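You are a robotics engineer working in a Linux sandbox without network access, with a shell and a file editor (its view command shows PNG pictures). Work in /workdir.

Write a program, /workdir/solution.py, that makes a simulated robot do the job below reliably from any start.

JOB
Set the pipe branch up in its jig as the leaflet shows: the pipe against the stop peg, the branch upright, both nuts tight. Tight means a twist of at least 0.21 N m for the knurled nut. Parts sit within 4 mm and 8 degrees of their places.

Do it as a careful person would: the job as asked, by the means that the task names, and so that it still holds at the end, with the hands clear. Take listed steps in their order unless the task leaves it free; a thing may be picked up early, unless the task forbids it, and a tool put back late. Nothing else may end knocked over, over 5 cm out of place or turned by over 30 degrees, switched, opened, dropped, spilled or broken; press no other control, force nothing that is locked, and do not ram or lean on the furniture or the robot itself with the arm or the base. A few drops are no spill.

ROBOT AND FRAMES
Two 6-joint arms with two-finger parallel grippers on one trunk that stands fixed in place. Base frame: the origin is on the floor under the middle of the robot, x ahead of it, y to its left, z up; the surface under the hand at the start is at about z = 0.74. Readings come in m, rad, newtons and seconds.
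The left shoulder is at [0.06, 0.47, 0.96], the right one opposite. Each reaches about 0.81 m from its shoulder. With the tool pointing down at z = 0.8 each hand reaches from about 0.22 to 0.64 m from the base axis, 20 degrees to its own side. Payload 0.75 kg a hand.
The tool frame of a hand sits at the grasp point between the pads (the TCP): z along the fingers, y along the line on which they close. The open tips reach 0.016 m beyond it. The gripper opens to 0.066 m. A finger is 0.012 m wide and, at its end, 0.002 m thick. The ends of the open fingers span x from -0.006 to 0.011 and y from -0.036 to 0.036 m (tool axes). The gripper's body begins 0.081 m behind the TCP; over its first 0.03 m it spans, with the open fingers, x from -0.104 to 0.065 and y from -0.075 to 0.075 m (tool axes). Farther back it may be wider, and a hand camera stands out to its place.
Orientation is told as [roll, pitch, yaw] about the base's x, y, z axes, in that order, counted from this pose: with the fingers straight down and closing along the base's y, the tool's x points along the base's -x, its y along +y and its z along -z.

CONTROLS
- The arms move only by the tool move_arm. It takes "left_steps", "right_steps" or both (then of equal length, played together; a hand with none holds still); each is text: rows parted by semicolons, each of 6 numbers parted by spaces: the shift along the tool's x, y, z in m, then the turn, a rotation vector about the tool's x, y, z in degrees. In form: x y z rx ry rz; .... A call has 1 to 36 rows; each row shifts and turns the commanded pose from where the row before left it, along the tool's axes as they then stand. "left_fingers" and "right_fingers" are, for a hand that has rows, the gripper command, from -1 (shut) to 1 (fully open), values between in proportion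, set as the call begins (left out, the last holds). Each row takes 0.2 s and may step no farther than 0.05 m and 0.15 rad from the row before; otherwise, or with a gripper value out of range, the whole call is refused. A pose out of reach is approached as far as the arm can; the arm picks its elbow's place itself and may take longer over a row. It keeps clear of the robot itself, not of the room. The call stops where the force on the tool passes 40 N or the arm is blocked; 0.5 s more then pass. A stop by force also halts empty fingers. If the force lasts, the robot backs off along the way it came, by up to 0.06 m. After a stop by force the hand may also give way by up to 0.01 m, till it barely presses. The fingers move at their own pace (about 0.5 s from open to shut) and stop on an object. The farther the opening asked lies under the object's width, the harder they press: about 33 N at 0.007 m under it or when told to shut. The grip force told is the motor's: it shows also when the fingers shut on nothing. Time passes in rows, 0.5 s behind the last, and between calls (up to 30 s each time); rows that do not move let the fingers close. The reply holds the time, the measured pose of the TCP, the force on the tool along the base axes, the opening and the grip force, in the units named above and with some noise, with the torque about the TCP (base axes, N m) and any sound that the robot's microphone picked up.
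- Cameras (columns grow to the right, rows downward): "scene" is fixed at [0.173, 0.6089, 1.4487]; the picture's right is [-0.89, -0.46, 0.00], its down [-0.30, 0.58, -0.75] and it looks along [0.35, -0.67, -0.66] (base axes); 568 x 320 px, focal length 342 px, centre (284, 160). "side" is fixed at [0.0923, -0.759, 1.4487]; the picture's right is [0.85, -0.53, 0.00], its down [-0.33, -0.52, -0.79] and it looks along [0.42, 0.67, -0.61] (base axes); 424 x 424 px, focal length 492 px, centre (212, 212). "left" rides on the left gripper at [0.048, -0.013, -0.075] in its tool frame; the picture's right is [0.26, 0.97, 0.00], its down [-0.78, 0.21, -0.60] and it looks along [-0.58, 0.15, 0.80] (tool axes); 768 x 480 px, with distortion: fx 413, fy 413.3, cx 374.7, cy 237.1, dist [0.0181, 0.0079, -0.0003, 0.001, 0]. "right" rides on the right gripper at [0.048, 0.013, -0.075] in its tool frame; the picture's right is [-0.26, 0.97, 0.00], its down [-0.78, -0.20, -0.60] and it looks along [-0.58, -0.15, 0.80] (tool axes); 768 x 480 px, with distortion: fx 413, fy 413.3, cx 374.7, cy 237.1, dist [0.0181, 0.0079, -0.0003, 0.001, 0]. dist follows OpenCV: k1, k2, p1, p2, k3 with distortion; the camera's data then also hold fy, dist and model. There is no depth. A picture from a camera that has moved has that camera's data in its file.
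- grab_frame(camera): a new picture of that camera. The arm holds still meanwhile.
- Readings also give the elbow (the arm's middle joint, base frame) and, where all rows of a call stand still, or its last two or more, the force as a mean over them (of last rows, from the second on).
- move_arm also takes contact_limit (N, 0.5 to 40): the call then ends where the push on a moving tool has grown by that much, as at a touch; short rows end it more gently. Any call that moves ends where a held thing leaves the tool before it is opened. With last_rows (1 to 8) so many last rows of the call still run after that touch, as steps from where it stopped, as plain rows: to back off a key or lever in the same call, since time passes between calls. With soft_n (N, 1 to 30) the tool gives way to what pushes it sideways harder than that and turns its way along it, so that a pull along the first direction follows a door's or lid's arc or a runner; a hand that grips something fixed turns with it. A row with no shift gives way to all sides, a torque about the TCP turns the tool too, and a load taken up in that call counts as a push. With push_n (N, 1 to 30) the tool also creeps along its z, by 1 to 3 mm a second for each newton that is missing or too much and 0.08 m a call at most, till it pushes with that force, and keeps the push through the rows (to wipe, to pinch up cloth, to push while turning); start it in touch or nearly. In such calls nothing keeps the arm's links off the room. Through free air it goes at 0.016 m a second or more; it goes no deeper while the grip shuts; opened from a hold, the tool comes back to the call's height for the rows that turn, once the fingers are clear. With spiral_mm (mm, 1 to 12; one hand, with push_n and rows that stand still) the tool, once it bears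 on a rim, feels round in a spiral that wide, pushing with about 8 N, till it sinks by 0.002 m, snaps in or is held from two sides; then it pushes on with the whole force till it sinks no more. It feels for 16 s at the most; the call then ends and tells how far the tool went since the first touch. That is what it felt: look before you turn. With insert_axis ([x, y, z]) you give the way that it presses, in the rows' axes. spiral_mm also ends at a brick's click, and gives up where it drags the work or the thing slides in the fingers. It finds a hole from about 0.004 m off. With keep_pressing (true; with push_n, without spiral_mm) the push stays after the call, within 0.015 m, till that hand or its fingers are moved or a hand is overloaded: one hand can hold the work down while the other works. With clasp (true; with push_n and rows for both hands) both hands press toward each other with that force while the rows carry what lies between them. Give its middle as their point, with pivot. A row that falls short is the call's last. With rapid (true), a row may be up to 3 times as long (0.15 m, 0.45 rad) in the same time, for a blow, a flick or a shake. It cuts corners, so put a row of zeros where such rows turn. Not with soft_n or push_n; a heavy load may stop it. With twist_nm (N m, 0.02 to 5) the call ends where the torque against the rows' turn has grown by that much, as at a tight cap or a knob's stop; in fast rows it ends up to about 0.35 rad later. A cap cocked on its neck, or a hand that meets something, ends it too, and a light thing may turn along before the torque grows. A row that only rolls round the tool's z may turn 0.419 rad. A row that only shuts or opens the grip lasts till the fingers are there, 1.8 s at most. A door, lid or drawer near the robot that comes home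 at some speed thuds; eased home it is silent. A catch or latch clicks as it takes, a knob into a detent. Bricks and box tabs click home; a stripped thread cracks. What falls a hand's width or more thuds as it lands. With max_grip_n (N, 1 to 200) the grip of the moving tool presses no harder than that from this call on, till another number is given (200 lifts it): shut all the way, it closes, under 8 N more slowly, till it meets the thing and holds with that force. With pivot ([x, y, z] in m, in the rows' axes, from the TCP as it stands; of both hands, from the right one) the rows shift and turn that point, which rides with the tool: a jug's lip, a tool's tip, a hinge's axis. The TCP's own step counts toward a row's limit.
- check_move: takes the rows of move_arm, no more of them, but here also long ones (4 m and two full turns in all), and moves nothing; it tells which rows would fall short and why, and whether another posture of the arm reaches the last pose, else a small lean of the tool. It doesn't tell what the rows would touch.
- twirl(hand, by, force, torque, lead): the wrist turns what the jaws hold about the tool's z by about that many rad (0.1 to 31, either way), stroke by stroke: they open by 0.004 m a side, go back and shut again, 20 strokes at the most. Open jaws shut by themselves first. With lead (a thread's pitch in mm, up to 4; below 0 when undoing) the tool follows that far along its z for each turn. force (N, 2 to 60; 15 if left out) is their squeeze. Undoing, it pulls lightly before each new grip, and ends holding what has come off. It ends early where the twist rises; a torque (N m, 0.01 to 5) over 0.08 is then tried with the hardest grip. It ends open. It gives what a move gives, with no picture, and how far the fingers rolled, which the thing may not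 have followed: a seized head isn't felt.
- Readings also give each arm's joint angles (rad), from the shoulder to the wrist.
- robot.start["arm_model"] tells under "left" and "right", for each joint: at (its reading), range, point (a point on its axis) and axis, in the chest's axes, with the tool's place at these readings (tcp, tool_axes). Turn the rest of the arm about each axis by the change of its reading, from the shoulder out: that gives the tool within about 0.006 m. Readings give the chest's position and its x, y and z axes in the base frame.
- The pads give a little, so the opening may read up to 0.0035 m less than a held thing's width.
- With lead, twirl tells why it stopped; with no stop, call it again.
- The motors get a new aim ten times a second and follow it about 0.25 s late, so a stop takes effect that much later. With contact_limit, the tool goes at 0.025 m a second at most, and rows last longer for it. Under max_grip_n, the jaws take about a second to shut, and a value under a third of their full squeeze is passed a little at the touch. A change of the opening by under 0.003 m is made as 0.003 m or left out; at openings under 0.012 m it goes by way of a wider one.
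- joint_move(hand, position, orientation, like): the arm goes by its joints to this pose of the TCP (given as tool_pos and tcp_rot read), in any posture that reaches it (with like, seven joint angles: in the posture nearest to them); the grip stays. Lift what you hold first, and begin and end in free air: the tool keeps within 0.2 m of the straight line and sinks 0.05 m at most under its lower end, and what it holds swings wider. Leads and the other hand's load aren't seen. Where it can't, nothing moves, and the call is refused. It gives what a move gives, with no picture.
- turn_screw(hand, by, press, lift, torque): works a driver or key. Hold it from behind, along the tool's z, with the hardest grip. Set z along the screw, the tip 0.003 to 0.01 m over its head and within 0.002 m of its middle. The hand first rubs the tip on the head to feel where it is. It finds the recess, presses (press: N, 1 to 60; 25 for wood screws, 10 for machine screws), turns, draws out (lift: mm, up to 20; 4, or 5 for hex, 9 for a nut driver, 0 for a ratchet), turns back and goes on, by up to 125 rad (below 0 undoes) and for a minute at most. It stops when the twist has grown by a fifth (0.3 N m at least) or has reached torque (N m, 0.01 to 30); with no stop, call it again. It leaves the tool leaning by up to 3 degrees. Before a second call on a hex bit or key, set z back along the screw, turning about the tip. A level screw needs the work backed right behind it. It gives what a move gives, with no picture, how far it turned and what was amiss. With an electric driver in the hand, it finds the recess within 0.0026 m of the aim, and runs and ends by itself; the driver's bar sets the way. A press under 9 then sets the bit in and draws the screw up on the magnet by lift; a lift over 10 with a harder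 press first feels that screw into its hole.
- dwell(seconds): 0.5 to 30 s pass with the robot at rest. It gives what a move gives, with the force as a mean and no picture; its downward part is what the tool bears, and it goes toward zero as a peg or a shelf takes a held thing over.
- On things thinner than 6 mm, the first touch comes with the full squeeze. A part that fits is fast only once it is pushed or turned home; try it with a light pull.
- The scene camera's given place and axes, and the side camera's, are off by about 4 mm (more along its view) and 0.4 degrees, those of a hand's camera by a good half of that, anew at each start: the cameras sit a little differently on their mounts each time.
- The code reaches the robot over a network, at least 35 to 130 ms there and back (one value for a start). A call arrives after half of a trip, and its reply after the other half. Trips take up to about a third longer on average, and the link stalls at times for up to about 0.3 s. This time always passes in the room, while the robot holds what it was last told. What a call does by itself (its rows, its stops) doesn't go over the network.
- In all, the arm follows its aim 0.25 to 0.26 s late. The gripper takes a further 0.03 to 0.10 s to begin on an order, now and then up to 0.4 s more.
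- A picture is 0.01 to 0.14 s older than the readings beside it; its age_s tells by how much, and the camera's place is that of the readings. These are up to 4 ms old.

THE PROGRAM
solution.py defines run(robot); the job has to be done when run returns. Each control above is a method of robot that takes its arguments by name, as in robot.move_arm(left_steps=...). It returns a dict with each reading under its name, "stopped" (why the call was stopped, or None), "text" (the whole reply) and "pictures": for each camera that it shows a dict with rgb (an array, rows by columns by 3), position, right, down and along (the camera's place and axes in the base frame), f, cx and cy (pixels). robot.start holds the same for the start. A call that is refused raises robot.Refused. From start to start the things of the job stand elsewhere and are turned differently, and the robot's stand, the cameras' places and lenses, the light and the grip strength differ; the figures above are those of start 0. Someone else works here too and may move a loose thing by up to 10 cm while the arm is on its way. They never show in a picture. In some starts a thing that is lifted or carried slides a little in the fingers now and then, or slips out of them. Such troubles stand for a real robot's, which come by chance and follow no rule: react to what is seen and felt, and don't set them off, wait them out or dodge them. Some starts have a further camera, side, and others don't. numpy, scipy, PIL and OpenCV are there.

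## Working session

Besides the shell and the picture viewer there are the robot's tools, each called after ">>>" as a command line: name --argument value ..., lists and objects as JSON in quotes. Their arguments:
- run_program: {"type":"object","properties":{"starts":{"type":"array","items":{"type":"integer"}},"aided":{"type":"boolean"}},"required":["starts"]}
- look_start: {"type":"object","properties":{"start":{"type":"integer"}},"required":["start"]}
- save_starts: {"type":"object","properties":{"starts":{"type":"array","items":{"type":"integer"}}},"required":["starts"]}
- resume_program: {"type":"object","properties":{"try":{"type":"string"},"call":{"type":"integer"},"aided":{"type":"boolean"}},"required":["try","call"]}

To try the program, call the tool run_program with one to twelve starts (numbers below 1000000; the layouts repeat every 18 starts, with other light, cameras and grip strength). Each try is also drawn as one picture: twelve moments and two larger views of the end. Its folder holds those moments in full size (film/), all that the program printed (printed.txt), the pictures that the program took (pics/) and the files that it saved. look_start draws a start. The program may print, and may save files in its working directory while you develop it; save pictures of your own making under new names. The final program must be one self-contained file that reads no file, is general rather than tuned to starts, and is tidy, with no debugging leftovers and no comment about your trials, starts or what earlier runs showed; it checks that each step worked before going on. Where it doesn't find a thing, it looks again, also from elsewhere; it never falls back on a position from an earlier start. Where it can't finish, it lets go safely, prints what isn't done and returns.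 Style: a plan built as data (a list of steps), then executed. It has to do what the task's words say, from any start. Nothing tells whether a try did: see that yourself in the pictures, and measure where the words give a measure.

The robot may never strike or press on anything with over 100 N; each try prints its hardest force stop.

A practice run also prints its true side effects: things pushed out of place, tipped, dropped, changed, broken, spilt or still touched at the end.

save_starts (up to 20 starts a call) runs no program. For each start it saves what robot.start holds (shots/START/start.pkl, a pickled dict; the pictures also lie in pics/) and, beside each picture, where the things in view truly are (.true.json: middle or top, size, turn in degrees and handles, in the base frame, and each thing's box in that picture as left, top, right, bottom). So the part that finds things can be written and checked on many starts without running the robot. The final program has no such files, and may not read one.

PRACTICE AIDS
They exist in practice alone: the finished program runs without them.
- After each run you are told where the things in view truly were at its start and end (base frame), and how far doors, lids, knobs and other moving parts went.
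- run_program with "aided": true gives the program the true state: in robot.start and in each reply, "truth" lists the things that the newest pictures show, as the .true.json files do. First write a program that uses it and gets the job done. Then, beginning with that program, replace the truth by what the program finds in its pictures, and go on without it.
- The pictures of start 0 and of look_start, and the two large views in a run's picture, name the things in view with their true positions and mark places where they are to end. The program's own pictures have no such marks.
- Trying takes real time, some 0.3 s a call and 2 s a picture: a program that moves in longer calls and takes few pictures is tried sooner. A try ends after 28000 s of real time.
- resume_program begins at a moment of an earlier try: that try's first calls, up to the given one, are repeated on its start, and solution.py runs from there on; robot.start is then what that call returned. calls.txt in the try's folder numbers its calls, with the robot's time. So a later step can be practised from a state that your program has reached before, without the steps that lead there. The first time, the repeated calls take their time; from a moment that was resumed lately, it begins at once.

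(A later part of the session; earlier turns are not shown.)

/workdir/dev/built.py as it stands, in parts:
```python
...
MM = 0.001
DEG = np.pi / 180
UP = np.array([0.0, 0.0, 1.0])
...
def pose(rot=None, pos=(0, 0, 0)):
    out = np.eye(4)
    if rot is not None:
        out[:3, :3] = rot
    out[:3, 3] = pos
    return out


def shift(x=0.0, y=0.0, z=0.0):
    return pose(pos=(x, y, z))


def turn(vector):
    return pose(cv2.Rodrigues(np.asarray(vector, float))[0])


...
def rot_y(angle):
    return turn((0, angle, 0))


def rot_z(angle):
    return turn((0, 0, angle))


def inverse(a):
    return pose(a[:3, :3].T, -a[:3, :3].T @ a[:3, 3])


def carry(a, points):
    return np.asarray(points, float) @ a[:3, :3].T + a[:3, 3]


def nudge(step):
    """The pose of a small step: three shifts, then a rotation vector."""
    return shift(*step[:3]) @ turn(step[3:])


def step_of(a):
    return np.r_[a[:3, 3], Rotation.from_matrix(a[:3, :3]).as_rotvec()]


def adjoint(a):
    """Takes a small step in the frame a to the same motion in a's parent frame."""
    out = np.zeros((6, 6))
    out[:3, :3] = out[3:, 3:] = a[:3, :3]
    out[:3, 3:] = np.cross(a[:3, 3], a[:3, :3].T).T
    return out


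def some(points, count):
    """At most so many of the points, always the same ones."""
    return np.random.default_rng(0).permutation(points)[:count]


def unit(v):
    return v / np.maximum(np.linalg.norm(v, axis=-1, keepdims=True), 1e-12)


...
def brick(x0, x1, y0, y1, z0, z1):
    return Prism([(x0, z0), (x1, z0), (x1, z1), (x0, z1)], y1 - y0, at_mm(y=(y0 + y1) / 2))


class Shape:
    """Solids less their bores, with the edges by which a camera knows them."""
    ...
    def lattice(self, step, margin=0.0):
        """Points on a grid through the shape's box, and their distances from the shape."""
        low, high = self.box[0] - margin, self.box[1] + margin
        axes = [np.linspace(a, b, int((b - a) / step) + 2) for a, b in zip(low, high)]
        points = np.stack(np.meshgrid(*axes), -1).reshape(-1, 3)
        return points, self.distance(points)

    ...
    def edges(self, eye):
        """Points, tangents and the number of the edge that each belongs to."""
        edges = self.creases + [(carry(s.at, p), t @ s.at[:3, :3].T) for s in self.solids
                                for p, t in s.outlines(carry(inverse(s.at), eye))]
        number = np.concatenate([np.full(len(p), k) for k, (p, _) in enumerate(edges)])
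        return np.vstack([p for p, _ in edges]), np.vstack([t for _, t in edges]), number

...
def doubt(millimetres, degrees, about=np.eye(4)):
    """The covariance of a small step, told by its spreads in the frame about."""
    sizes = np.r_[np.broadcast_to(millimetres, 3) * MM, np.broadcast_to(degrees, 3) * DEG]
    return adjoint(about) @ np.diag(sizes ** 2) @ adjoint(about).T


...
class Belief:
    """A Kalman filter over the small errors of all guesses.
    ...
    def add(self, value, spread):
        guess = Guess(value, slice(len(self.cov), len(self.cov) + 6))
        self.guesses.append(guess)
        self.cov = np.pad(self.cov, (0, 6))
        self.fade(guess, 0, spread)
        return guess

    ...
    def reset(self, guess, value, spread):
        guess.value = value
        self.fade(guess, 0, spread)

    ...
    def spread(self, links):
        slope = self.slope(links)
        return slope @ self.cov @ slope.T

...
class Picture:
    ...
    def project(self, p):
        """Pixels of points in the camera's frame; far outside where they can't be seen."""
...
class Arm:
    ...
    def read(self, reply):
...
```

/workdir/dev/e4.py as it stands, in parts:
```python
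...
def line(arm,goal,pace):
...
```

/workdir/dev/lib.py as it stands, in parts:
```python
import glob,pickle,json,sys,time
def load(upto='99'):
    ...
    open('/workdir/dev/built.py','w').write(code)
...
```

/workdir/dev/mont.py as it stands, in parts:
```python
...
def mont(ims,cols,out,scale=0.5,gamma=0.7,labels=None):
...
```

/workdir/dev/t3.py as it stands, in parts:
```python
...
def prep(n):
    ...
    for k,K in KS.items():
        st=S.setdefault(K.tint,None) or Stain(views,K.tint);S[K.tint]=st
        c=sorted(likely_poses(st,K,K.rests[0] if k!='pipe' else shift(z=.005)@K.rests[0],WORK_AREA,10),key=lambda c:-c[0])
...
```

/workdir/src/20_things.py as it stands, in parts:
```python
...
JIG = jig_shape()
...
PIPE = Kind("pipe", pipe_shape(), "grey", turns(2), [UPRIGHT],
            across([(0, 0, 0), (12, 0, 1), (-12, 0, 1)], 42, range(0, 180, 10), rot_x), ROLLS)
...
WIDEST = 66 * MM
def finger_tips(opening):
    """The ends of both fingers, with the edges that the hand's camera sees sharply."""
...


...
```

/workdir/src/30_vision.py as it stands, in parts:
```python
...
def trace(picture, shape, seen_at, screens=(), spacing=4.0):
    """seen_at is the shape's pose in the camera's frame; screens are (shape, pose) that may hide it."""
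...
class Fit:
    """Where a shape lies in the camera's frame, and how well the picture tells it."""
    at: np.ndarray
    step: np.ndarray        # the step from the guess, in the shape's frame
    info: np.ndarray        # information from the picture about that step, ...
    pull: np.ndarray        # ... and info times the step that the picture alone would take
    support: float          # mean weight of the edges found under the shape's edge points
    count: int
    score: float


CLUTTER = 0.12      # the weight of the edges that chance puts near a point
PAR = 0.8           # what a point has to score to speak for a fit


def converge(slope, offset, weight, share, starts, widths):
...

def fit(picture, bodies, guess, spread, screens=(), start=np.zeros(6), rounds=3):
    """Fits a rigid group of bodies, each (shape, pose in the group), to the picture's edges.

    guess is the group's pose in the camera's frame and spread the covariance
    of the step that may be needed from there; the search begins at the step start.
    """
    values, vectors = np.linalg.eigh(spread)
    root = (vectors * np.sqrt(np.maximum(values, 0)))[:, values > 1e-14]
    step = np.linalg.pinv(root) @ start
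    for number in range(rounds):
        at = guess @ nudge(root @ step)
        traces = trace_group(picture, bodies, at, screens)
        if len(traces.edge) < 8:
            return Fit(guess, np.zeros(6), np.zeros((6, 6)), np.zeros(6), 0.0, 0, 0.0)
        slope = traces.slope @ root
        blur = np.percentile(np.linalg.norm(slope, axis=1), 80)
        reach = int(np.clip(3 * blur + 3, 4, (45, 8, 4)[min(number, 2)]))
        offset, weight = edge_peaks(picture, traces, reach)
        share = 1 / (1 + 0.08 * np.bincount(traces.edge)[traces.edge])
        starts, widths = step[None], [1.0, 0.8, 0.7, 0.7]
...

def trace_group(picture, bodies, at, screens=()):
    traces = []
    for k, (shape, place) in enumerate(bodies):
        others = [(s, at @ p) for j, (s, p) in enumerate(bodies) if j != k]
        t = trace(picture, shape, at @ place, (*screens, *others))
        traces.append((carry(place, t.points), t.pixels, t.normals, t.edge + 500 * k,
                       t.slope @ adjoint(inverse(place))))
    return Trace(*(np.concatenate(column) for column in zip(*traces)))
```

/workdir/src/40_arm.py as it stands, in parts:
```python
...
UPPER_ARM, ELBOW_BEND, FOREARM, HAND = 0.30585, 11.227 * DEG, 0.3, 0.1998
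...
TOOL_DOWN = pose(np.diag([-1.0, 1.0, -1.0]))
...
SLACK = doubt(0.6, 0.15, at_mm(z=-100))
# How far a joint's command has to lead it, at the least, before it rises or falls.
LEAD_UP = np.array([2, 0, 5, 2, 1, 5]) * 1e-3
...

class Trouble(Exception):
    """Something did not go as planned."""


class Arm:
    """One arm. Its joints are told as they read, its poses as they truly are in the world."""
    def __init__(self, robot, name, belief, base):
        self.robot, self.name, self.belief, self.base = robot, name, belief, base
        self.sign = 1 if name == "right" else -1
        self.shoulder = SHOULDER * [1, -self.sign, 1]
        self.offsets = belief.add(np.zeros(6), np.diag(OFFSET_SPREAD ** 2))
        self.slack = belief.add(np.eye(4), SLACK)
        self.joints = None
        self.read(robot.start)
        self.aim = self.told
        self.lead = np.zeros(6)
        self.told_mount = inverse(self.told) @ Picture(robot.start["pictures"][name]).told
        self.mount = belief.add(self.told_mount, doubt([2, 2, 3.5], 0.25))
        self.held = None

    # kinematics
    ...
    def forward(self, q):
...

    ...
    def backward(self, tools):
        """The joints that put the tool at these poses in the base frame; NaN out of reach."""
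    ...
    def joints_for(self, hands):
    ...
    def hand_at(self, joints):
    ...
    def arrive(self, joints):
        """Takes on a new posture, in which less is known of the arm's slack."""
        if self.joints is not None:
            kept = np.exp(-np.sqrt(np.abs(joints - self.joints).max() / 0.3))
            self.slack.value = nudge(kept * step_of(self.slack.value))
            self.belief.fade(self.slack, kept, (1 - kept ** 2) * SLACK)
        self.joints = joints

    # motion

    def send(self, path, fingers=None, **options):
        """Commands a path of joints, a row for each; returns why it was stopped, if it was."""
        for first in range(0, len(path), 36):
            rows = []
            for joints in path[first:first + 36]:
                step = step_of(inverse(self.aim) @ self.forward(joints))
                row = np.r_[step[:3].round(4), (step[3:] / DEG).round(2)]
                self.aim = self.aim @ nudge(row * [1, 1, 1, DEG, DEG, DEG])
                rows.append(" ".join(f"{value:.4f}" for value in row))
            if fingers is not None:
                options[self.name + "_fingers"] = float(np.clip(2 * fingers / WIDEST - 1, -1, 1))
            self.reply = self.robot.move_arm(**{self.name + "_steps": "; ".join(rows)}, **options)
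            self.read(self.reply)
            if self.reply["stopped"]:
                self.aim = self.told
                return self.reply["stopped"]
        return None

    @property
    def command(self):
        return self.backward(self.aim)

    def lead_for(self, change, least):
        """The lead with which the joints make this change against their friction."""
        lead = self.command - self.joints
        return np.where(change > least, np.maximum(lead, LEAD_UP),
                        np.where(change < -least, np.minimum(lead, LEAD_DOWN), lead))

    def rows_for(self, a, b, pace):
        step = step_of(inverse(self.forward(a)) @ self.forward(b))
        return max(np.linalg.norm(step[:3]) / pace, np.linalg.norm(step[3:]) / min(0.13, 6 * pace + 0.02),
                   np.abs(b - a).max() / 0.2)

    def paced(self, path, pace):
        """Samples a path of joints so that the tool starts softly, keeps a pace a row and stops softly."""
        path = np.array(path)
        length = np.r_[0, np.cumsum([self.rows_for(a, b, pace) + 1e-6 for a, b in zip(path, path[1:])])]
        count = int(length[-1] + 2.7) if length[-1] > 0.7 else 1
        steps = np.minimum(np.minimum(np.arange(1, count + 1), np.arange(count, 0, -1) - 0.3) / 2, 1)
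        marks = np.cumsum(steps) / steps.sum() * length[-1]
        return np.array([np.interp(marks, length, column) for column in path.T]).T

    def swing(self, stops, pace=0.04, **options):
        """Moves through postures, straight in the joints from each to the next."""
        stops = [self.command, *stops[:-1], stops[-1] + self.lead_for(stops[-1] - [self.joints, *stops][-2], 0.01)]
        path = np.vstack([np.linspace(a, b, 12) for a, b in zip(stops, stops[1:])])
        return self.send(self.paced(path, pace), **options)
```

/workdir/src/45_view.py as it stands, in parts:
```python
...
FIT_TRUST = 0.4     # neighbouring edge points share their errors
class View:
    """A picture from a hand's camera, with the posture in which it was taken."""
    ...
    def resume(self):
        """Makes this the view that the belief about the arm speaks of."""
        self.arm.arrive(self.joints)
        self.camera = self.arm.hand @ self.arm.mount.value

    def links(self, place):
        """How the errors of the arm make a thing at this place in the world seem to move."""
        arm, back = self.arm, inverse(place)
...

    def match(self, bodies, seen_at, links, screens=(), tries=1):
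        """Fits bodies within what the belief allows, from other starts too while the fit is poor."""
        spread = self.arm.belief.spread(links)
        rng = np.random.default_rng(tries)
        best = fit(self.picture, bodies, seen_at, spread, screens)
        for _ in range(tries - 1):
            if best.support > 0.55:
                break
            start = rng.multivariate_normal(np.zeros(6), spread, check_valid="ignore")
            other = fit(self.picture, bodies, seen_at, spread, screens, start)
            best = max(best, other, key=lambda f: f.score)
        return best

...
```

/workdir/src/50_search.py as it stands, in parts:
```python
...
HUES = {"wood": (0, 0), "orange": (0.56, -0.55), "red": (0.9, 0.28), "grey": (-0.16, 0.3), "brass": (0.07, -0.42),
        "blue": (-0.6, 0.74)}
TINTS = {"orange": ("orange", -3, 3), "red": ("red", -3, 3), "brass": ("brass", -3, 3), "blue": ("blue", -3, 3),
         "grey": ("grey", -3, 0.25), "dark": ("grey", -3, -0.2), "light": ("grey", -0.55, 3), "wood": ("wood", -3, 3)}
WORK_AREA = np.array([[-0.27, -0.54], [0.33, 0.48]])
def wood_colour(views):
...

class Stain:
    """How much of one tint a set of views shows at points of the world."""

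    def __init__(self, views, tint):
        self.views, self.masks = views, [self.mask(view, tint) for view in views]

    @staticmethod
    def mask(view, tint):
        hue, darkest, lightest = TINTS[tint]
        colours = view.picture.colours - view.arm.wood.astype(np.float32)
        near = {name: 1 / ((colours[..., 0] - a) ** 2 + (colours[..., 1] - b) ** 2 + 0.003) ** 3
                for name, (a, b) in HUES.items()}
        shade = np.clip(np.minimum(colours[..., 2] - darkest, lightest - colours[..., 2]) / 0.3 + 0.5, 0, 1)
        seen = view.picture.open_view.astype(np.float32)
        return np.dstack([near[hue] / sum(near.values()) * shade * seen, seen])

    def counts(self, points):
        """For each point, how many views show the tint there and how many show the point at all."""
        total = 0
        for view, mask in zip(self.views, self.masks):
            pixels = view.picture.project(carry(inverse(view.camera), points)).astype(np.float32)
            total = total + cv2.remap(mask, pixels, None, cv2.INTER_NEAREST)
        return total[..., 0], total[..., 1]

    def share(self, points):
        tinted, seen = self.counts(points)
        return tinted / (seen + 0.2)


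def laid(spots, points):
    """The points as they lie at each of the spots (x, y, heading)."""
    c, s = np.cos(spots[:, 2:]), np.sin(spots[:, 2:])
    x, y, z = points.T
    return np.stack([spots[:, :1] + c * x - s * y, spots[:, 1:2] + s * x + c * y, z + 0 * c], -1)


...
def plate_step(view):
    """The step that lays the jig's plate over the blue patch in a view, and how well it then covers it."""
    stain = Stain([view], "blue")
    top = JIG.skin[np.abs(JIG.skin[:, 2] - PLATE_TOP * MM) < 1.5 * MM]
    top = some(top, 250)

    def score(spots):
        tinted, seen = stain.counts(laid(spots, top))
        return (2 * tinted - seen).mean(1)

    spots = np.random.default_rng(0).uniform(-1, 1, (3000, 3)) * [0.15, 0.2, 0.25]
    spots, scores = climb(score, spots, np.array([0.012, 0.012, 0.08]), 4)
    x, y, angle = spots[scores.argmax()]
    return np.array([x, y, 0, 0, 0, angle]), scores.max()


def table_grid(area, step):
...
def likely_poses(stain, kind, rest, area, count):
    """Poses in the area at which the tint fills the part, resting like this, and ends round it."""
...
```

```bash
cd /workdir/dev && python - <<'E'
from lib import *
L=pickle.load(open(f'../runs/018_start3/log.pkl','rb'))
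for m in 'ABCD':
    X=np.array([(l[4]-l[5])[:3,3]*1e3 for l in L if l[0][0]==m]).reshape(4,8,3)
    for x in X: print(m,' '.join('(%4.1f %4.1f)'%tuple(p[:2]) for p in x),' z %.1f..%.1f'%(x[0,2],x[-1,2]))
E
```

```text
A ( 1.4  3.1) (-0.2 -0.2) ( 0.4 -0.9) ( 0.5 -0.7) ( 0.5 -0.7) ( 0.6 -0.7) (-0.1 -0.0) (-0.9  0.8)  z 5.3..7.5
A (-3.2 -1.9) (-1.5 -0.8) (-1.1 -0.5) ( 0.1  0.4) ( 0.7 -0.4) ( 0.7 -0.4) ( 1.1 -0.1) ( 1.1 -0.1)  z 10.3..16.1
A ( 0.7 -1.8) (-1.1  0.4) (-1.3  0.4) (-1.2 -0.3) (-1.2 -0.3) (-0.8 -0.1) ( 0.4 -0.1) ( 1.1  0.3)  z 12.3..9.7
A ( 0.4  0.5) ( 0.8  0.8) ( 0.4  0.6) ( 0.3 -0.8) (-0.1 -1.0) (-0.3 -1.2) ( 0.0 -1.3) ( 0.7  0.1)  z 7.8..7.5
B (-0.2 -1.8) ( 0.4  0.0) ( 0.1  1.4) ( 0.1  1.3) ( 0.0  1.4) ( 0.3  1.6) (-0.9  0.5) (-0.4 -0.3)  z 13.0..9.1
B ( 1.0  1.4) ( 0.1  0.8) ( 1.0  0.3) (-0.9 -1.0) (-1.4 -1.4) (-1.4 -1.4) ( 0.2 -0.3) ( 0.7  0.0)  z 14.6..10.8
B (-0.6  0.6) (-0.5 -0.0) (-0.5 -0.0) (-0.6 -0.2) (-0.6 -0.5) (-0.3 -0.3) (-0.4 -0.4) ( 0.3  0.0)  z 14.5..11.5
B ( 1.3 -1.2) ( 0.8 -1.3) ( 1.1 -1.3) ( 1.1 -1.3) ( 0.7 -0.3) ( 0.2  0.1) ( 0.4 -0.0) ( 0.4 -0.1)  z 14.4..10.9
C ( 0.1 -1.2) (-0.3 -0.7) ( 0.4 -0.5) ( 0.8 -0.1) ( 0.6  1.4) (-0.1  0.8) (-0.6  0.3) (-0.8  0.1)  z 5.0..1.6
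C ( 0.4  0.6) ( 1.7  0.3) ( 1.9  0.4) ( 0.6 -0.4) ( 0.2 -0.8) ( 0.3 -0.7) ( 0.3 -0.7) (-0.2  0.1)  z 14.1..5.6
C ( 3.0  0.4) (-0.0 -0.4) (-0.7 -0.1) (-0.9 -0.2) ( 0.2  0.5) ( 0.4  1.0) ( 0.6  1.2) (-0.5  0.5)  z 15.5..3.1
C (-0.2  0.2) (-1.3  1.1) (-0.6  1.7) (-1.3  1.6) (-0.4  0.7) (-0.6  0.5) ( 0.9 -0.1) ( 0.9 -0.1)  z 12.4..4.7
D ( 0.7  0.3) ( 0.3 -0.1) (-0.3 -0.6) (-0.3 -0.6) (-1.0 -0.2) (-0.5  0.3) (-0.5  0.3) (-0.1  0.6)  z 14.7..10.8
D ( 2.9 -0.5) (-1.0 -0.9) (-0.7 -0.7) (-1.0 -0.3) (-0.8 -0.2) (-0.3  0.2) ( 1.0  1.1) ( 1.2  0.6)  z 15.7..10.7
D ( 0.6  1.5) (-0.1 -0.7) (-0.1 -0.7) ( 0.1 -0.6) (-0.1 -0.4) (-0.8  0.7) (-0.4  0.1) ( 0.2  0.5)  z 13.6..13.1
D ( 0.0  0.2) ( 0.2  0.0) ( 0.2  0.0) ( 0.2  0.0) ( 0.2  0.0) ( 0.2 -0.1) ( 0.2 -0.1) ( 0.2 -0.1)  z 3.3..4.9
```

```bash
cd /workdir
python - <<'E'
p='/workdir/src/50_search.py';s=open(p).read()
a=s.index('class Stain:');b=s.index('def laid(')
s=s[:a]+'''def tinted(view, tint):
    """How far each pixel of a view has a tint."""
    hue, darkest, lightest = TINTS[tint]
    colours = view.picture.colours - view.arm.wood.astype(np.float32)
    near = {name: 1 / ((colours[..., 0] - a) ** 2 + (colours[..., 1] - b) ** 2 + 0.003) ** 3
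            for name, (a, b) in HUES.items()}
    shade = np.clip(np.minimum(colours[..., 2] - darkest, lightest - colours[..., 2]) / 0.3 + 0.5, 0, 1)
    return near[hue] / sum(near.values()) * shade


class Stain:
    """How much of some tints a set of views shows at points of the world, but for known bodies."""

    def __init__(self, views, tints, known=()):
        self.views, self.masks = views, []
        for view in views:
            seen = view.picture.open_view.copy()
            for shape, at in known:
                pixels = view.picture.project(carry(inverse(view.camera) @ at, shape.skin))
                if pixels.min() > -1e4:
                    outline = cv2.convexHull(np.rint(pixels).astype(np.int32))
                    cv2.fillConvexPoly(seen, outline, 0)
                    cv2.polylines(seen, [outline], True, 0, 9)
            self.masks.append(np.dstack([sum(tinted(view, t) for t in tints) * seen, seen]).astype(np.float32))

    def counts(self, points):
        """For each point, how many views show the tints there and how many show the point at all."""
        total = 0
        for view, mask in zip(self.views, self.masks):
            pixels = view.picture.project(carry(inverse(view.camera), points)).astype(np.float32)
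            total = total + cv2.remap(mask, pixels, None, cv2.INTER_NEAREST)
        return total[..., 0], total[..., 1]

    def share(self, points):
        showing, seen = self.counts(points)
        return showing / (seen + 0.2)


'''+s[b:]
s=s.replace('Stain([view], "blue")','Stain([view], ["blue"])').replace('''        tinted, seen = stain.counts(laid(spots, top))
        return (2 * tinted - seen).mean(1)''','''        blue, seen = stain.counts(laid(spots, top))
        return (2 * blue - seen).mean(1)''')
s=s.replace('"blue": (-0.6, 0.74)}','"blue": (-0.6, 0.74), "brown": (0.15, -0.06)}')
s+='''

# ---------------------------------------------------------------- what stands on the table

MAP_AREA = np.array([[-0.33, -0.66], [0.45, 0.6]])
CELL = 3 * MM
CELLS = table_grid(MAP_AREA, CELL)


class Ground:
    """A map of how high things stand on the table."""

    def __init__(self, heights):
        self.heights, self.widened = heights.astype(np.float32), {}

    @staticmethod
    def cells(points):
        index = np.rint((points[..., :2] - MAP_AREA[0]) / CELL).astype(int)
        return tuple(np.clip(index[..., k], 0, CELLS.shape[k] - 1) for k in (0, 1))

    @classmethod
    def of_bodies(cls, bodies):
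        heights = np.zeros(CELLS.shape[:2])
        for shape, at in bodies:
            points = carry(at, shape.skin)
            np.maximum.at(heights, cls.cells(points), points[:, 2])
        return cls(heights)

    @classmethod
    def of_views(cls, views, known=(), top=0.27):
        """Whatever is not table in any view is taken to stand there, as high as that goes on."""
        bare = Stain(views, ["wood", "blue"], known)
        heights = np.zeros(CELLS.shape[:2])
        standing = np.ones(heights.shape, bool)
        for z in np.r_[np.arange(0.002, 0.06, 0.005), np.arange(0.06, top, 0.015)]:
            if not standing.any():
                break
            points = np.c_[CELLS[standing], np.full(standing.sum(), z)]
            points = np.resize(points, (len(points) // 1000 + 1, 1000, 3))
            free, seen = (c.ravel()[:standing.sum()] for c in bare.counts(points))
            standing[standing] = (free < 0.5 + 0.1 * seen) & (seen > (0.5 if z < 0.1 else -1))
            heights[standing] = z
        return cls(cv2.medianBlur(heights.astype(np.float32), 3))

    def depth(self, points, margin):
        """How deep the lowest of each row of points lies in the ground, widened by a margin."""
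        if margin not in self.widened:
            size = 2 * round(margin / CELL) + 1
            self.widened[margin] = cv2.dilate(self.heights, cv2.getStructuringElement(cv2.MORPH_ELLIPSE, (size, size)))
        return (self.widened[margin][self.cells(points)] - points[..., 2]).max(-1)
'''
open(p,'w').write(s)
E
sed -i 's/Stain(views,K.tint)/Stain(views,[K.tint])/' dev/t3.py
cat >> dev/lib.py <<'E'
def hmap(h,top=0.12):
    im=cv2.applyColorMap(np.clip(np.sqrt(h/top)*255,0,255).astype(np.uint8),cv2.COLORMAP_JET)[::-1,::-1,::-1].copy()
    im[h[::-1,::-1]==0]=0
    return im
E
cd dev; export OMP_NUM_THREADS=1; python - <<'E'
from t3 import *
ims=[]
for n in (0,1,5,10,12,15):
    views=prep(n);t=time.time();g=Ground.of_views(views);print(time.time()-t)
    ims.append(hmap(g.heights,0.27))
mont(ims,3,'../v/a.png',1.2,1.0)
E
```

```text
0.7735252380371094
0.5910441875457764
0.5831153392791748
0.6061856746673584
0.5823414325714111
0.5458250045776367
```

View /workdir/v/a.png

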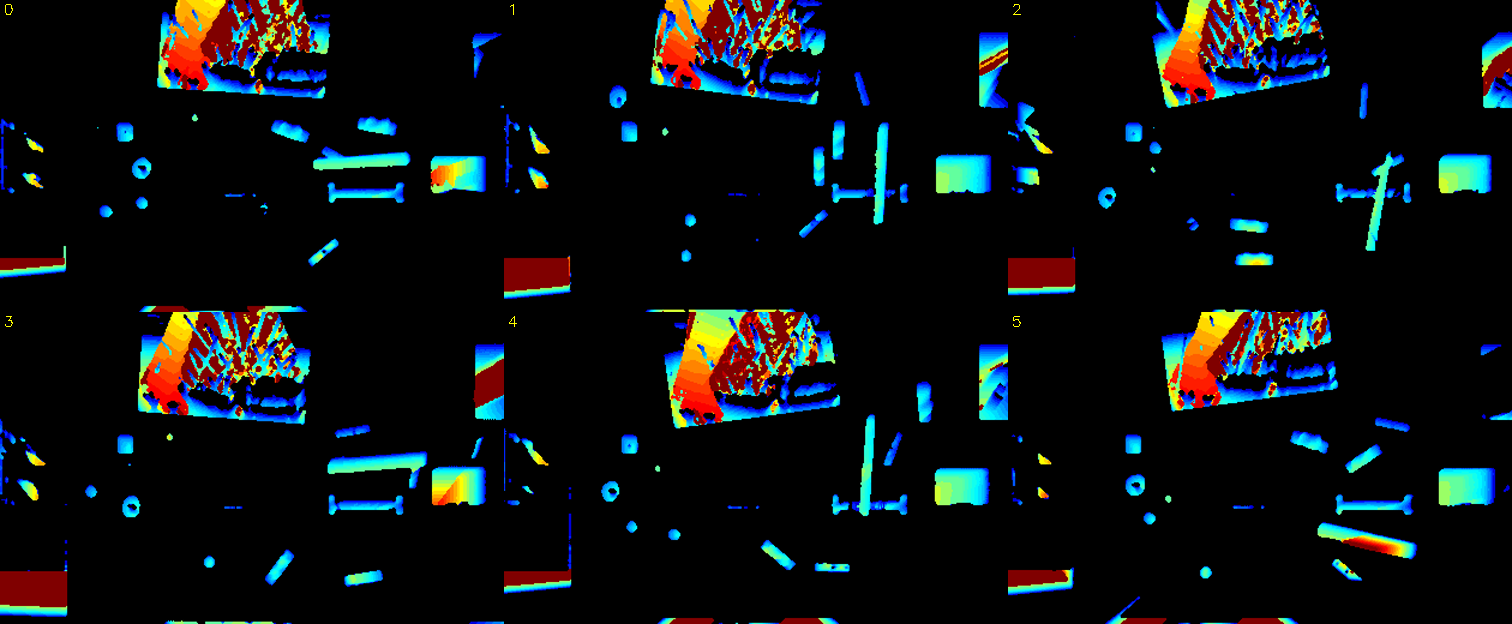

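```bash
cd /workdir && python - <<'E'
p='/workdir/src/50_search.py';s=open(p).read()
s=s.replace('''    def __init__(self, views, tints, known=()):''','''    def __init__(self, views, tint, known=(), trim=1):''').replace('How much of some tints','How much of a tint').replace('show the tints there','show the tint there')
s=s.replace('''            self.masks.append(np.dstack([sum(tinted(view, t) for t in tints) * seen, seen]).astype(np.float32))''','''            mask = cv2.erode(tinted(view, tint), np.ones((trim, trim), np.uint8))
            self.masks.append(np.dstack([mask * seen, seen]).astype(np.float32))''')
s=s.replace('Stain([view], ["blue"])','Stain([view], "blue")').replace('Stain(views, ["wood", "blue"], known)','Stain(views, "wood", known, trim=5)')
s=s.replace('def of_views(cls, views, known=(), top=0.27):','def of_views(cls, views, known, top=0.27):')
open(p,'w').write(s)

p='/workdir/src/20_things.py';s=open(p).read()
s+='''

def box_points(xs, ys, zs, step):
    points, distance = Shape([brick(*xs, *ys, *zs)]).lattice(step * MM)
    return points[distance > -0.1 * MM]


def finger_points(opening):
    """Points on the ends of both fingers."""
    points = []
    for back in (0, 4, 8, 14, 20, 28, 36, 46, 56, 66, 78):
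        share = min(back / 56, 1)
        for x, y, side in product(np.linspace(-4 - 17 * share, 9.5 + 17 * share, 3 + back // 14),
                                  (5 * share, 2 + 26 * share), (1, -1)):
            points.append((x, side * (y + opening / MM / 2), 16 - back))
    return np.array(points) * MM


# The gripper's rail, camera, bracket and wrist.
HAND_POINTS = np.vstack([box_points((-31, 28), (-75, 75), (-105, -77), 19),
                         box_points((28, 66), (-36, 36), (-105, -70), 18),
                         box_points((-104, -50), (-22, 22), (-135, -88), 23),
                         box_points((-35, 35), (-35, 35), (-200, -130), 35)])
'''
open(p,'w').write(s)

p='/workdir/src/40_arm.py';s=open(p).read()
a=s.index('# How far a joint');b=s.index('class Trouble')
s=s[:a]+'''# How far a joint's command leads it while it turns one way or the other against its friction.
LEAD_UP = np.array([3, 3, 7, 2, 1, 5]) * 1e-3
LEAD_DOWN = np.array([-2, -28, -2, -4, -7, -3]) * 1e-3
BLOCKED = np.array([11, 11, 19]) * MM       # a lag of the tool that friction alone does not explain


'''+s[b:]
s=s.replace("        self.lead = np.zeros(6)\n","").replace("        self.held = None\n","        self.wood = None\n        self.load = None\n")
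a=s.index('    # motion')
s=s[:a]+'''    # motion

    def send(self, path, fingers=None, **options):
        """Commands a path of joints, a row for each; returns why it was stopped, if it was."""
        if np.isnan(path).any():
            raise Trouble("the way is out of reach")
        if fingers is not None:
            options[self.name + "_fingers"] = float(np.clip(2 * fingers / WIDEST - 1, -1, 1))
        for first in range(0, len(path), 36):
            rows, aim = [], self.aim
            for joints in path[first:first + 36]:
                step = step_of(inverse(aim) @ self.forward(joints))
                row = np.r_[step[:3].round(4), (step[3:] / DEG).round(2)]
                aim = aim @ nudge(row * [1, 1, 1, DEG, DEG, DEG])
                rows.append(" ".join(f"{value:.4f}" for value in row))
            reply = self.robot.move_arm(**{self.name + "_steps": "; ".join(rows)}, **options)
            self.read(reply)
            self.aim = self.told if reply["stopped"] else aim
            if reply["stopped"]:
                return reply["stopped"]
        return None

    def move(self, path, **options):
        stopped = self.send(path, **options)
        if stopped:
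            raise Trouble(f"the {self.name} arm was stopped: {stopped}")

    @property
    def command(self):
        return self.backward(self.aim)

    @property
    def lag(self):
        """From the tool to where it is commanded to be."""
        return (self.aim - self.told)[:3, 3]

    def rows_for(self, a, b, pace):
        step = step_of(inverse(self.forward(a)) @ self.forward(b))
        return max(np.linalg.norm(step[:3]) / pace, np.linalg.norm(step[3:]) / min(0.13, 6 * pace + 0.02),
                   np.abs(b - a).max() / 0.2)

    def paced(self, path, pace):
        """Rows that lead the joints along a path, starting and stopping softly, at a pace in metres a row."""
        commands = [self.command]
        lead, moved = np.clip(self.command - self.joints, LEAD_DOWN, LEAD_UP), np.zeros(6)
        for before, joints in zip([self.joints, *path], path):
            moved = np.clip(moved + joints - before, -0.005, 0.005)
            lead = np.where(moved > 0.003, LEAD_UP, np.where(moved < -0.003, LEAD_DOWN, lead))
            commands.append(joints + lead)
        if np.isnan(commands).any():
            raise Trouble("the way is out of reach")
        length = np.r_[0, np.cumsum([self.rows_for(a, b, pace) + 1e-6 for a, b in zip(commands, commands[1:])])]
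        count = int(length[-1] + 2.7)
        steps = np.minimum(np.minimum(np.arange(1, count + 1), np.arange(count, 0, -1) - 0.3) / 2, 1)
        marks = np.cumsum(steps) / steps.sum() * length[-1]
        return np.array([np.interp(marks, length, column) for column in np.array(commands).T]).T

    def path_through(self, stops):
        """Straight in the joints from each posture to the next."""
        return np.vstack([np.linspace(a, b, int(np.abs(b - a).max() / 0.04) + 5)[1:]
                          for a, b in zip([self.joints, *stops], stops)])

    def swing(self, stops, **options):
        self.move(self.paced(self.path_through(stops), 0.035), **options)

    def path_along(self, goals):
        """Straight in the world from each pose of the hand to the next."""
        hands = []
        for start, goal in zip([self.hand, *goals], goals):
            step = step_of(inverse(start) @ goal)
            count = int(max(np.linalg.norm(step[:3]) / 0.004, np.linalg.norm(step[3:]) / 0.03)) + 1
            hands += [start @ nudge(step * (k + 1) / count) for k in range(count)]
        return self.joints_for(np.array(hands))

    def glide(self, *goals, pace=0.015, **options):
        self.move(self.paced(self.path_along(goals), pace), **options)

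    def inch(self, way, twist=np.zeros(3), pivot=np.zeros(3)):
        """Shifts the command slowly along the base axes and turns it about a point of the hand."""
        count = int(max(np.linalg.norm(way) / (1.2 * MM), np.linalg.norm(twist) / 0.006)) + 1
        point = carry(self.aim, pivot)
        self.move(self.backward(np.array([shift(*(point + t * way)) @ turn(t * twist) @ shift(*-point) @ self.aim
                                          for t in np.arange(1, count + 1) / count])))

    def stir(self, radius):
        """Takes the command once round a level circle, and back to its middle."""
        angles = np.linspace(0, 2.5 * np.pi, 21)[1:]
        reach = radius * np.minimum(np.minimum(np.arange(1, 21), np.arange(19, -1, -1)) / 3, 1)
        self.move(self.backward(np.array([shift(r * np.cos(a), r * np.sin(a)) @ self.aim
                                          for r, a in zip(reach, angles)])))

    def creep(self, goal, key, back=UP, within=0.7 * MM):
        """Brings the hand down to a pose in small steps, on a line that leads back from it.

        The point key of the hand is kept on that line. Tells whether nothing was in the way.
        """
        slant = back / back[2]
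        for _ in range(24):
            hand = self.hand
            error = carry(goal, key) - carry(hand, key)
            height = max(-error[2], 0)
            aside = (error + height * slant) * [1, 1, 0]
            twist = step_of(goal @ inverse(hand))[3:]
            twist *= np.linalg.norm(twist) > DEG
            if np.linalg.norm(aside) < within and height < 1.2 * within:
                break
            if (np.abs(self.lag) > BLOCKED).any():
                return False
            on_line = np.linalg.norm(aside) < 2 * within + 0.06 * height
            drop = min(0.75 * height + 0.3 * MM, 8 * MM) * on_line * (height > 0.6 * within)
            self.inch(0.9 * aside - drop * slant, 0.6 * twist, key)
        return True

    def set_fingers(self, opening):
        self.move([self.command] * 4, fingers=opening)
'''
open(p,'w').write(s)

p='/workdir/src/45_view.py';s=open(p).read()
a=s.index('    def match(')
s=s[:a]+'''    def match(self, shape, seen_at, spread, screens=(), tries=1):
        """Fits a shape within a spread, from other starts too while the fit is poor."""
        back = inverse(self.camera)
        screens = [(other, back @ at) for other, at in screens]
        rng = np.random.default_rng(tries)
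        best = fit(self.picture, shape, seen_at, spread, screens)
        for _ in range(tries - 1):
            if best.support > 0.5:
                break
            start = rng.multivariate_normal(np.zeros(6), spread, check_valid="ignore")
            best = max(best, fit(self.picture, shape, seen_at, spread, screens, start), key=lambda f: f.score)
        return best

    def learn(self, links, found):
        if found.good:
            self.arm.belief.learn(links, FIT_TRUST * found.info, FIT_TRUST * found.pull)
            self.camera = self.arm.hand @ self.arm.mount.value
        return found

    def check_mount(self):
        """Learns from the fingers' edges how the camera sits on the hand."""
        mount = self.arm.mount
        links = [(mount, -adjoint(mount.value))]
        hulls, self.picture.fingers = self.picture.fingers, []
        found = self.match(finger_tips(self.opening), inverse(mount.value), self.arm.belief.spread(links))
        self.picture.fingers = hulls
        return self.learn(links, found)

    def check_jig(self, screens=(), tries=1):
        """Learns from the jig where the camera is."""
        links = self.links(np.eye(4))
        return self.learn(links, self.match(JIG, inverse(self.camera), self.arm.belief.spread(links), screens, tries))

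    def discover_jig(self):
        """The same while the jig's place is known only roughly."""
        start, cover = plate_step(self)
        links = self.links(np.eye(4))
        found = fit(self.picture, JIG, inverse(self.camera), self.arm.belief.spread(links), start=start)
        return cover > 0.4 and self.learn(links, found).good

    def check_part(self, part, screens=(), tries=1):
        """Learns where a part is, on the table or in this hand."""
        if part is self.arm.load:
            seen_at = inverse(self.arm.mount.value) @ part.guess.value
            links = [(part.guess, np.eye(6)), (self.arm.mount, -adjoint(inverse(seen_at)))]
        else:
            seen_at = inverse(self.camera) @ part.at
            links = [(part.guess, np.eye(6)), *self.links(part.at)]
        return self.learn(links, self.match(part.kind.shape, seen_at, self.arm.belief.spread(links), screens, tries))

    def try_pose(self, shape, at, spread, screens=()):
        """Fits a shape near a pose and learns nothing."""
        return self.match(shape, inverse(self.camera) @ at, spread + self.arm.belief.spread(self.links(at)), screens)
'''
open(p,'w').write(s)

p='/workdir/src/30_vision.py';s=open(p).read()
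a=s.index('def trace_group')
s=s[:a].rstrip()+'\n'
s=s.replace('def fit(picture, bodies, guess','def fit(picture, shape, guess').replace('''Fits a rigid group of bodies, each (shape, pose in the group), to the picture's edges.

    guess is the group's pose''','''Fits a shape to the picture's edges.

    guess is its pose''').replace('trace_group(picture, bodies, at, screens)','trace(picture, shape, at, screens)')
s=s.replace('''    score: float

''','''    score: float

    @property
    def good(self):
        return self.count >= 20 and self.support > 0.38

''',1)
open(p,'w').write(s)
E
cat > src/60_plan.py <<'E'


# ---------------------------------------------------------------- choosing grips

STAND_OFF = 0.07        # how far the hand stands back from a grip when it looks
TRANSFER = 4.0          # the cost of picking a part up and putting it down


def opening_for(width):
    return min(width + 14 * MM, WIDEST)


def placed(poses, points):
    return points @ np.swapaxes(poses[:, :3, :3], 1, 2) + poses[:, None, :3, 3]


def crowding(hands, opening, known, seen):
    """The cost of the hand's nearness to known bodies and to whatever else was seen; infinite for a clash."""
    fingers, body = placed(hands, finger_points(opening)), placed(hands, HAND_POINTS)
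    clash = (known.depth(fingers, 3 * MM) > -1.2 * MM) | (known.depth(body, 9 * MM) > -5 * MM)
    cost = np.where(clash, np.inf, 0)
    for ground, points, margin, above, weight in ((known, fingers, 6, 1, 1), (known, body, 21, 20, 1.5),
                                                  (seen, fingers, 0, 0, 3), (seen, fingers, 6, 0, 1),
                                                  (seen, body, 9, 5, 3), (seen, body, 21, 20, 1)):
        cost += weight * np.clip((ground.depth(points, margin * MM) / MM + above) / (above + 10), 0, 1.5)
    return cost


def hand_costs(arm, hands, opening, known, seen, rise):
    """What it costs to grip with the hand at each pose, from where it also has to back off and rise."""
    cost = np.full(len(hands), np.inf)
    tilt, roll = np.arccos(np.clip(-hands[:, 2, 2], -1, 1)), np.abs(np.arcsin(np.clip(hands[:, 2, 1], -1, 1)))
    open_ = np.flatnonzero((tilt < 58 * DEG) & (roll < 36 * DEG))
    hands = hands[open_]
    room = np.min([arm.room(h) for h in (hands, hands @ shift(z=-STAND_OFF), shift(z=rise) @ hands)], axis=0)
    open_, hands, room = open_[room > 0], hands[room > 0], room[room > 0]
    if len(open_):
        cost[open_] = ((tilt[open_] / (40 * DEG)) ** 2 + (roll[open_] / (22 * DEG)) ** 2
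                       + 2 * np.clip(1 - room / 0.25, 0, 1) ** 2 + 0.15 * np.abs(arm.joints_for(hands)[:, 5])
                       + crowding(hands, opening, known, seen))
    return cost


@dataclass
class Halt:
    """A pose at which a part may be picked up or put down, and what is round it."""
    at: np.ndarray
    known: Ground
    seen: Ground
    rise: float = 0.04
    sweep: int = 0          # through how many twins the hand has to turn on from there, clockwise
    cost: float = 0.0

    def grip_costs(self, arm, kind):
        """Costs by twin and grip."""
        hands = self.at @ kind.twins[:, None] @ kind.grips
        costs = np.full(hands.shape[:2], np.inf)
        for width in set(kind.widths):
            these = kind.widths == width
            found = hand_costs(arm, hands[:, these].reshape(-1, 4, 4), opening_for(width), self.known, self.seen,
                               self.rise)
            costs[:, these] = found.reshape(len(kind.twins), -1) + kind.costs[these] / 2
        return np.max([np.roll(costs, k, axis=0) for k in range(self.sweep + 1)], axis=0) + self.cost


@dataclass
class Transfer:
    """One arm takes a part by a grip, given in the part's frame, to a halt, where the part comes to lie at goal."""
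    arm: Arm
    grip: np.ndarray
    width: float
    halt: Halt
    goal: np.ndarray
    cost: float


def first_transfer(arms, kind, start, end, between=(), shunned=()):
    """The first move of the cheapest way from the halt start to the halt end, or None if there is no way."""
    halts = [start, end, *between]
    costs = np.array([[halt.grip_costs(arm, kind) for arm in arms] for halt in halts], np.float32)
    for hand in shunned:
        apart = np.abs(start.at @ kind.twins[:, None] @ kind.grips - hand)
        costs[0] += 5 * ((apart[..., :3, :3].max((2, 3)) < 0.3) & (apart[..., :3, 3].max(2) < 8 * MM))
    twin, costs = costs.argmin(2), costs.min(2)
    remaining = np.where(np.arange(len(halts)) == 1, 0, np.inf)
    for _ in range(3):
        onward = (remaining[:, None, None] + costs).min(0)
        remaining[2:] = TRANSFER + (costs[2:] + onward).min((1, 2), initial=np.inf)
    total = costs[0] + costs + remaining[:, None, None]
    halt, arm, grip = np.unravel_index(total.argmin(), total.shape)
    if np.isinf(total.min()):
        return None
    taken, given = kind.twins[twin[0, arm, grip]], kind.twins[twin[halt, arm, grip]]
    return Transfer(arms[arm], taken @ kind.grips[grip], kind.widths[grip], halts[halt],
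                    halts[halt].at @ given @ inverse(taken), float(total.min()))
E
cat > src/70_bench.py <<'E'


# ---------------------------------------------------------------- the bench: getting about and finding things

TABLE_HEIGHT = 0.74
# Points of the table, in the base frame, that the left hand looks at; the right takes their mirror images.
SURVEY = [(0.36, 0.2), (0.33, 0.0), (0.55, 0.0), (0.62, 0.2), (0.58, 0.42), (0.42, 0.45), (0.28, 0.38)]
SIGHT = unit(np.array([0, -0.27, 1]))       # a line of sight that the fingers leave free, in the camera's frame
FRONT = np.array([[-0.24, -0.3], [-0.1, 0.3]])      # the strip before the jig where parts are handed over


class Part:
    """A part, and what is believed of its pose: in the world, or in the hand that holds it."""

    def __init__(self, kind, belief):
        self.kind, self.guess = kind, belief.add(np.eye(4), doubt(1, 1))
        self.holder = None
        self.found = False

    @property
    def at(self):
        return self.guess.value if self.holder is None else self.holder.hand @ self.guess.value

    @property
    def body(self):
        return self.kind.shape, self.at


def lying_doubt(kind, at, scale=1.0):
    """How far a part that was spotted by its colour may be from that pose."""
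    if kind is PIPE:
        return scale ** 2 * doubt([5, 3, 5], [10, 3, 2])
    level = inverse(at) @ shift(*carry(at, kind.shape.middle))
    return scale ** 2 * doubt([3, 3, 1], [0.7, 0.7, 7], level)


class Bench:
    """Both arms, and what they have seen of the table."""

    def __init__(self, robot):
        self.robot, self.belief = robot, Belief()
        self.base = self.belief.add(shift(-0.5, 0.02, -TABLE_HEIGHT), doubt([50, 60, 3], [0.3, 0.3, 2]))
        self.arms = [Arm(robot, name, self.belief, self.base) for name in ("right", "left")]
        self.active = None
        self.fitted = []            # the parts that sit in the jig
        self.overview = []          # the views of the last survey
        self.spent = []             # (kind, place) of leads from it that have been followed
        self.clutter = Ground.of_bodies([])

    def bodies(self, but=None):
        return [(JIG, np.eye(4))] + [part.body for part in self.fitted if part is not but]

    # getting about

    def park(self, arm):
        home = self.base.value @ shift(*arm.shoulder[:2], 1.1) @ shift(0.2) @ TOOL_DOWN
        self.go(arm, home)

    def use(self, arm):
        if self.active not in (None, arm):
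            self.park(self.active)
        self.active = arm

    def travel(self, arm, goal, fingers=None):
        self.use(arm)
        self.go(arm, goal, fingers)

    def go(self, arm, goal, fingers=None):
        """Takes the hand to a pose by the lowest way that is clear."""
        ground = Ground(np.maximum(self.clutter.heights, Ground.of_bodies(self.bodies()).heights))
        points = [HAND_POINTS, finger_points(arm.opening)]
        if arm.load:
            points.append(carry(arm.load.guess.value, some(arm.load.kind.shape.skin, 150)))
        end = arm.joints_for(goal)
        if np.isnan(end).any():
            raise Trouble("the place is out of reach")
        ways = []
        for height, reach in ((0, 1), (0.1, 0.58), (0.14, 0.57), (0.18, 0.55), (0.24, 0.48), (0.32, 0.35)):
            stops = [q for q in (self.raised(arm, h, height, reach) for h in (arm.hand, goal))
                     if height and not np.isnan(q).any()] + [end]
            hands = np.array([arm.hand_at(q) for q in (arm.joints, *arm.path_through(stops))])
            depth = ground.depth(placed(hands, np.vstack(points)), 18 * MM)
            gone = np.r_[0, np.cumsum(np.linalg.norm(np.diff(hands[:, :3, 3], axis=0), axis=1))]
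            allowed = np.maximum(np.maximum(depth[0] - 0.4 * gone, depth[-1] - 0.4 * (gone[-1] - gone)), -0.03)
            ways.append(((depth - allowed).max(), stops))
            if ways[-1][0] < 4 * MM:
                break
        arm.swing(min(ways, key=lambda way: way[0])[1], fingers=fingers)

    def raised(self, arm, hand, height, reach):
        """The joints with the hand at least so high and its wrist at most so far from the shoulder."""
        hand = shift(z=max(height - hand[2, 3], 0)) @ hand
        out = carry(hand, -HAND * UP) - carry(self.base.value, arm.shoulder)
        excess = np.hypot(*out[:2]) - np.sqrt(max(reach ** 2 - out[2] ** 2, 0.04))
        return arm.joints_for(shift(*-max(excess, 0) * unit(out[:2])) @ hand)

    # looking

    def snap(self, arm):
        return View(arm, self.robot.grab_frame(camera=arm.name)["pictures"][arm.name])

    def look(self, arm, *parts):
        """Takes a picture and learns from the jig and from these parts; returns their fits."""
        view = self.snap(arm)
        others = [part for part in (*self.fitted, arm.load, *parts) if part]
        view.check_jig([part.body for part in dict.fromkeys(others)])
        return [view.check_part(part, [(JIG, np.eye(4))] + [p.body for p in dict.fromkeys(others) if p is not part], 3)
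                for part in parts]

    def viewpoint(self, arm, target, distance, tilt, aside):
        """The pose, nearest to a wanted tilt and bearing, from which the camera looks at a point."""
        spot = carry(arm.mount.value, distance * SIGHT)
        bearing = np.arctan2(*(target - carry(self.base.value, arm.shoulder))[1::-1])
        choices = np.array(list(product(np.arange(-20, 60, 4), np.arange(-80, 81, 10)))) * DEG
        hands = np.array([shift(*target) @ rot_z(bearing + b) @ rot_y(-t) @ TOOL_DOWN @ shift(*-spot)
                          for t, b in choices])
        points = placed(hands, np.vstack([HAND_POINTS, finger_points(WIDEST)]))
        cost = (np.abs(choices - [tilt, aside]) @ [1, 0.6] + 10 * (arm.room(hands) < 0.04)
                + 10 * (Ground.of_bodies(self.bodies()).depth(points, 21 * MM) > -0.025)
                + 10 * np.clip(self.clutter.depth(points, 21 * MM) + 0.025, 0, 0.2))
        return hands[cost.argmin()], cost.min()

    def overlook(self, arm, target, distance, tilt, aside):
        hand, cost = self.viewpoint(arm, target, distance, tilt, aside)
        if cost > 10:
            return []
        self.travel(arm, hand, WIDEST)
        view = self.snap(arm)
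        view.check_mount()
        return [view]

    def study(self, target, distance, tilt=10 * DEG, asides=(-35 * DEG, 35 * DEG)):
        """Views of a point from several sides, by the arm that is best placed."""
        arm = min(self.arms, key=lambda a: sum(self.viewpoint(a, target, distance, tilt, b)[1] for b in asides)
                  - 0.5 * (a is self.active))
        views = []
        for aside in asides:
            for view in self.overlook(arm, target, distance, tilt, aside):
                view.check_jig([part.body for part in self.fitted])
                views.append(view)
        return views

    def survey(self, aside=0.0):
        """Looks the whole table over with both hands, and learns from the jig where their cameras truly are."""
        self.overview, self.spent = [], []
        for arm in sorted(self.arms, key=lambda a: a is not self.active):
            targets = carry(self.base.value, [(x, -arm.sign * y, TABLE_HEIGHT) for x, y in SURVEY])
            views = [view for target in targets for view in self.overlook(arm, target, 0.43, -20 * DEG, aside)]
            if arm.wood is None:
                arm.wood = wood_colour(views)
                if not any(view.resume().discover_jig() for view in views):
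                    arm.wood = None
                    raise Trouble("the jig is not in sight")
            for view in views:
                view.resume().check_jig([part.body for part in self.fitted], 3)
            self.overview += views
        for view in self.overview:
            view.resume().check_jig([part.body for part in self.fitted])
        self.clutter = Ground.of_views(self.overview, self.bodies())

    # finding parts

    def leads(self, kind, views, area, rests):
        """Likely poses of a kind of part, the best first."""
        stain = Stain(views, kind.tint, [part.body for part in self.fitted])
        found = [lead for rest in rests for lead in likely_poses(stain, kind, rest, area, 10)]
        return [at for score, at in sorted(found, key=lambda lead: -lead[0]) if score > 0.3]

    def identify(self, part, views, at, scale=1.0):
        """Fits a part to the views near a pose, telling its lookalikes apart; tells whether it is there."""
        kind, screens = part.kind, self.bodies()

        def settle(at, scale):
            self.belief.reset(part.guess, at, lying_doubt(kind, at, scale))
            return [view.resume().check_part(part, screens, 2) for view in views]

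        fits = settle(at, scale)
        if len(kind.lookalikes) > 1:
            poses = part.at @ kind.lookalikes
            scores = [sum(view.try_pose(kind.shape, p, lying_doubt(kind, p, 0.7), screens).score for view in views)
                      for p in poses]
            fits = settle(poses[np.argmax(scores)], 0.7)
        fits = [found for found in fits if found.count >= 20]
        return bool(fits) and np.average([f.support for f in fits], weights=[f.count for f in fits]) > 0.42

    def inspect(self, part, lead):
        """Looks closely at a lead; returns the views if they show the part."""
        kind = part.kind
        middle = carry(lead, kind.shape.middle)
        views = self.study(middle, 0.26)
        area = middle[:2] + np.array([[-0.03], [0.03]])
        rest = shift(*-lead[:2, 3]) @ lead
        for at in ([lead, *self.leads(kind, views, area, [rest])[:2]] if views else []):
            if self.identify(part, views, at):
                return views
        return None

    def searches(self, part):
        """Ever wider searches, each the leads that it gives."""
        kind = part.kind
        if not part.found:
            yield self.leads(kind, self.overview, WORK_AREA, kind.rests[:1])
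        else:
            yield [part.at]
            middle = carry(part.at, kind.shape.middle) * [1, 1, 0]
            views = self.study(middle, 0.38, -10 * DEG, np.array([-45, 0, 45]) * DEG)
            self.spent = []
            yield self.leads(kind, views, middle[:2] + np.array([[-0.16], [0.16]]), kind.rests)
        for aside in (0, 35 * DEG):
            self.survey(aside)
            yield self.leads(kind, self.overview, WORK_AREA, kind.rests)

    def find(self, part):
        """Locates a loose part; returns close views of it."""
        for leads in self.searches(part):
            followed = 0
            for lead in leads:
                place = lead[:3, 3]
                if followed < 3 and not any(kind is part.kind and np.linalg.norm(place - other) < 0.02
                                            for kind, other in self.spent):
                    followed += 1
                    self.spent.append((part.kind, place))
                    views = self.inspect(part, lead)
                    if views:
                        part.found = True
                        return views
        raise Trouble(f"no {part.kind.name} is to be seen")
E
python - <<'E'
p='/workdir/src/45_view.py';s=open(p).read()
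s=s.replace('''        self.camera = self.arm.hand @ self.arm.mount.value

    def links''','''        self.camera = self.arm.hand @ self.arm.mount.value
        return self

    def links''',1)
open(p,'w').write(s)
E
```

```text
(no output)
```

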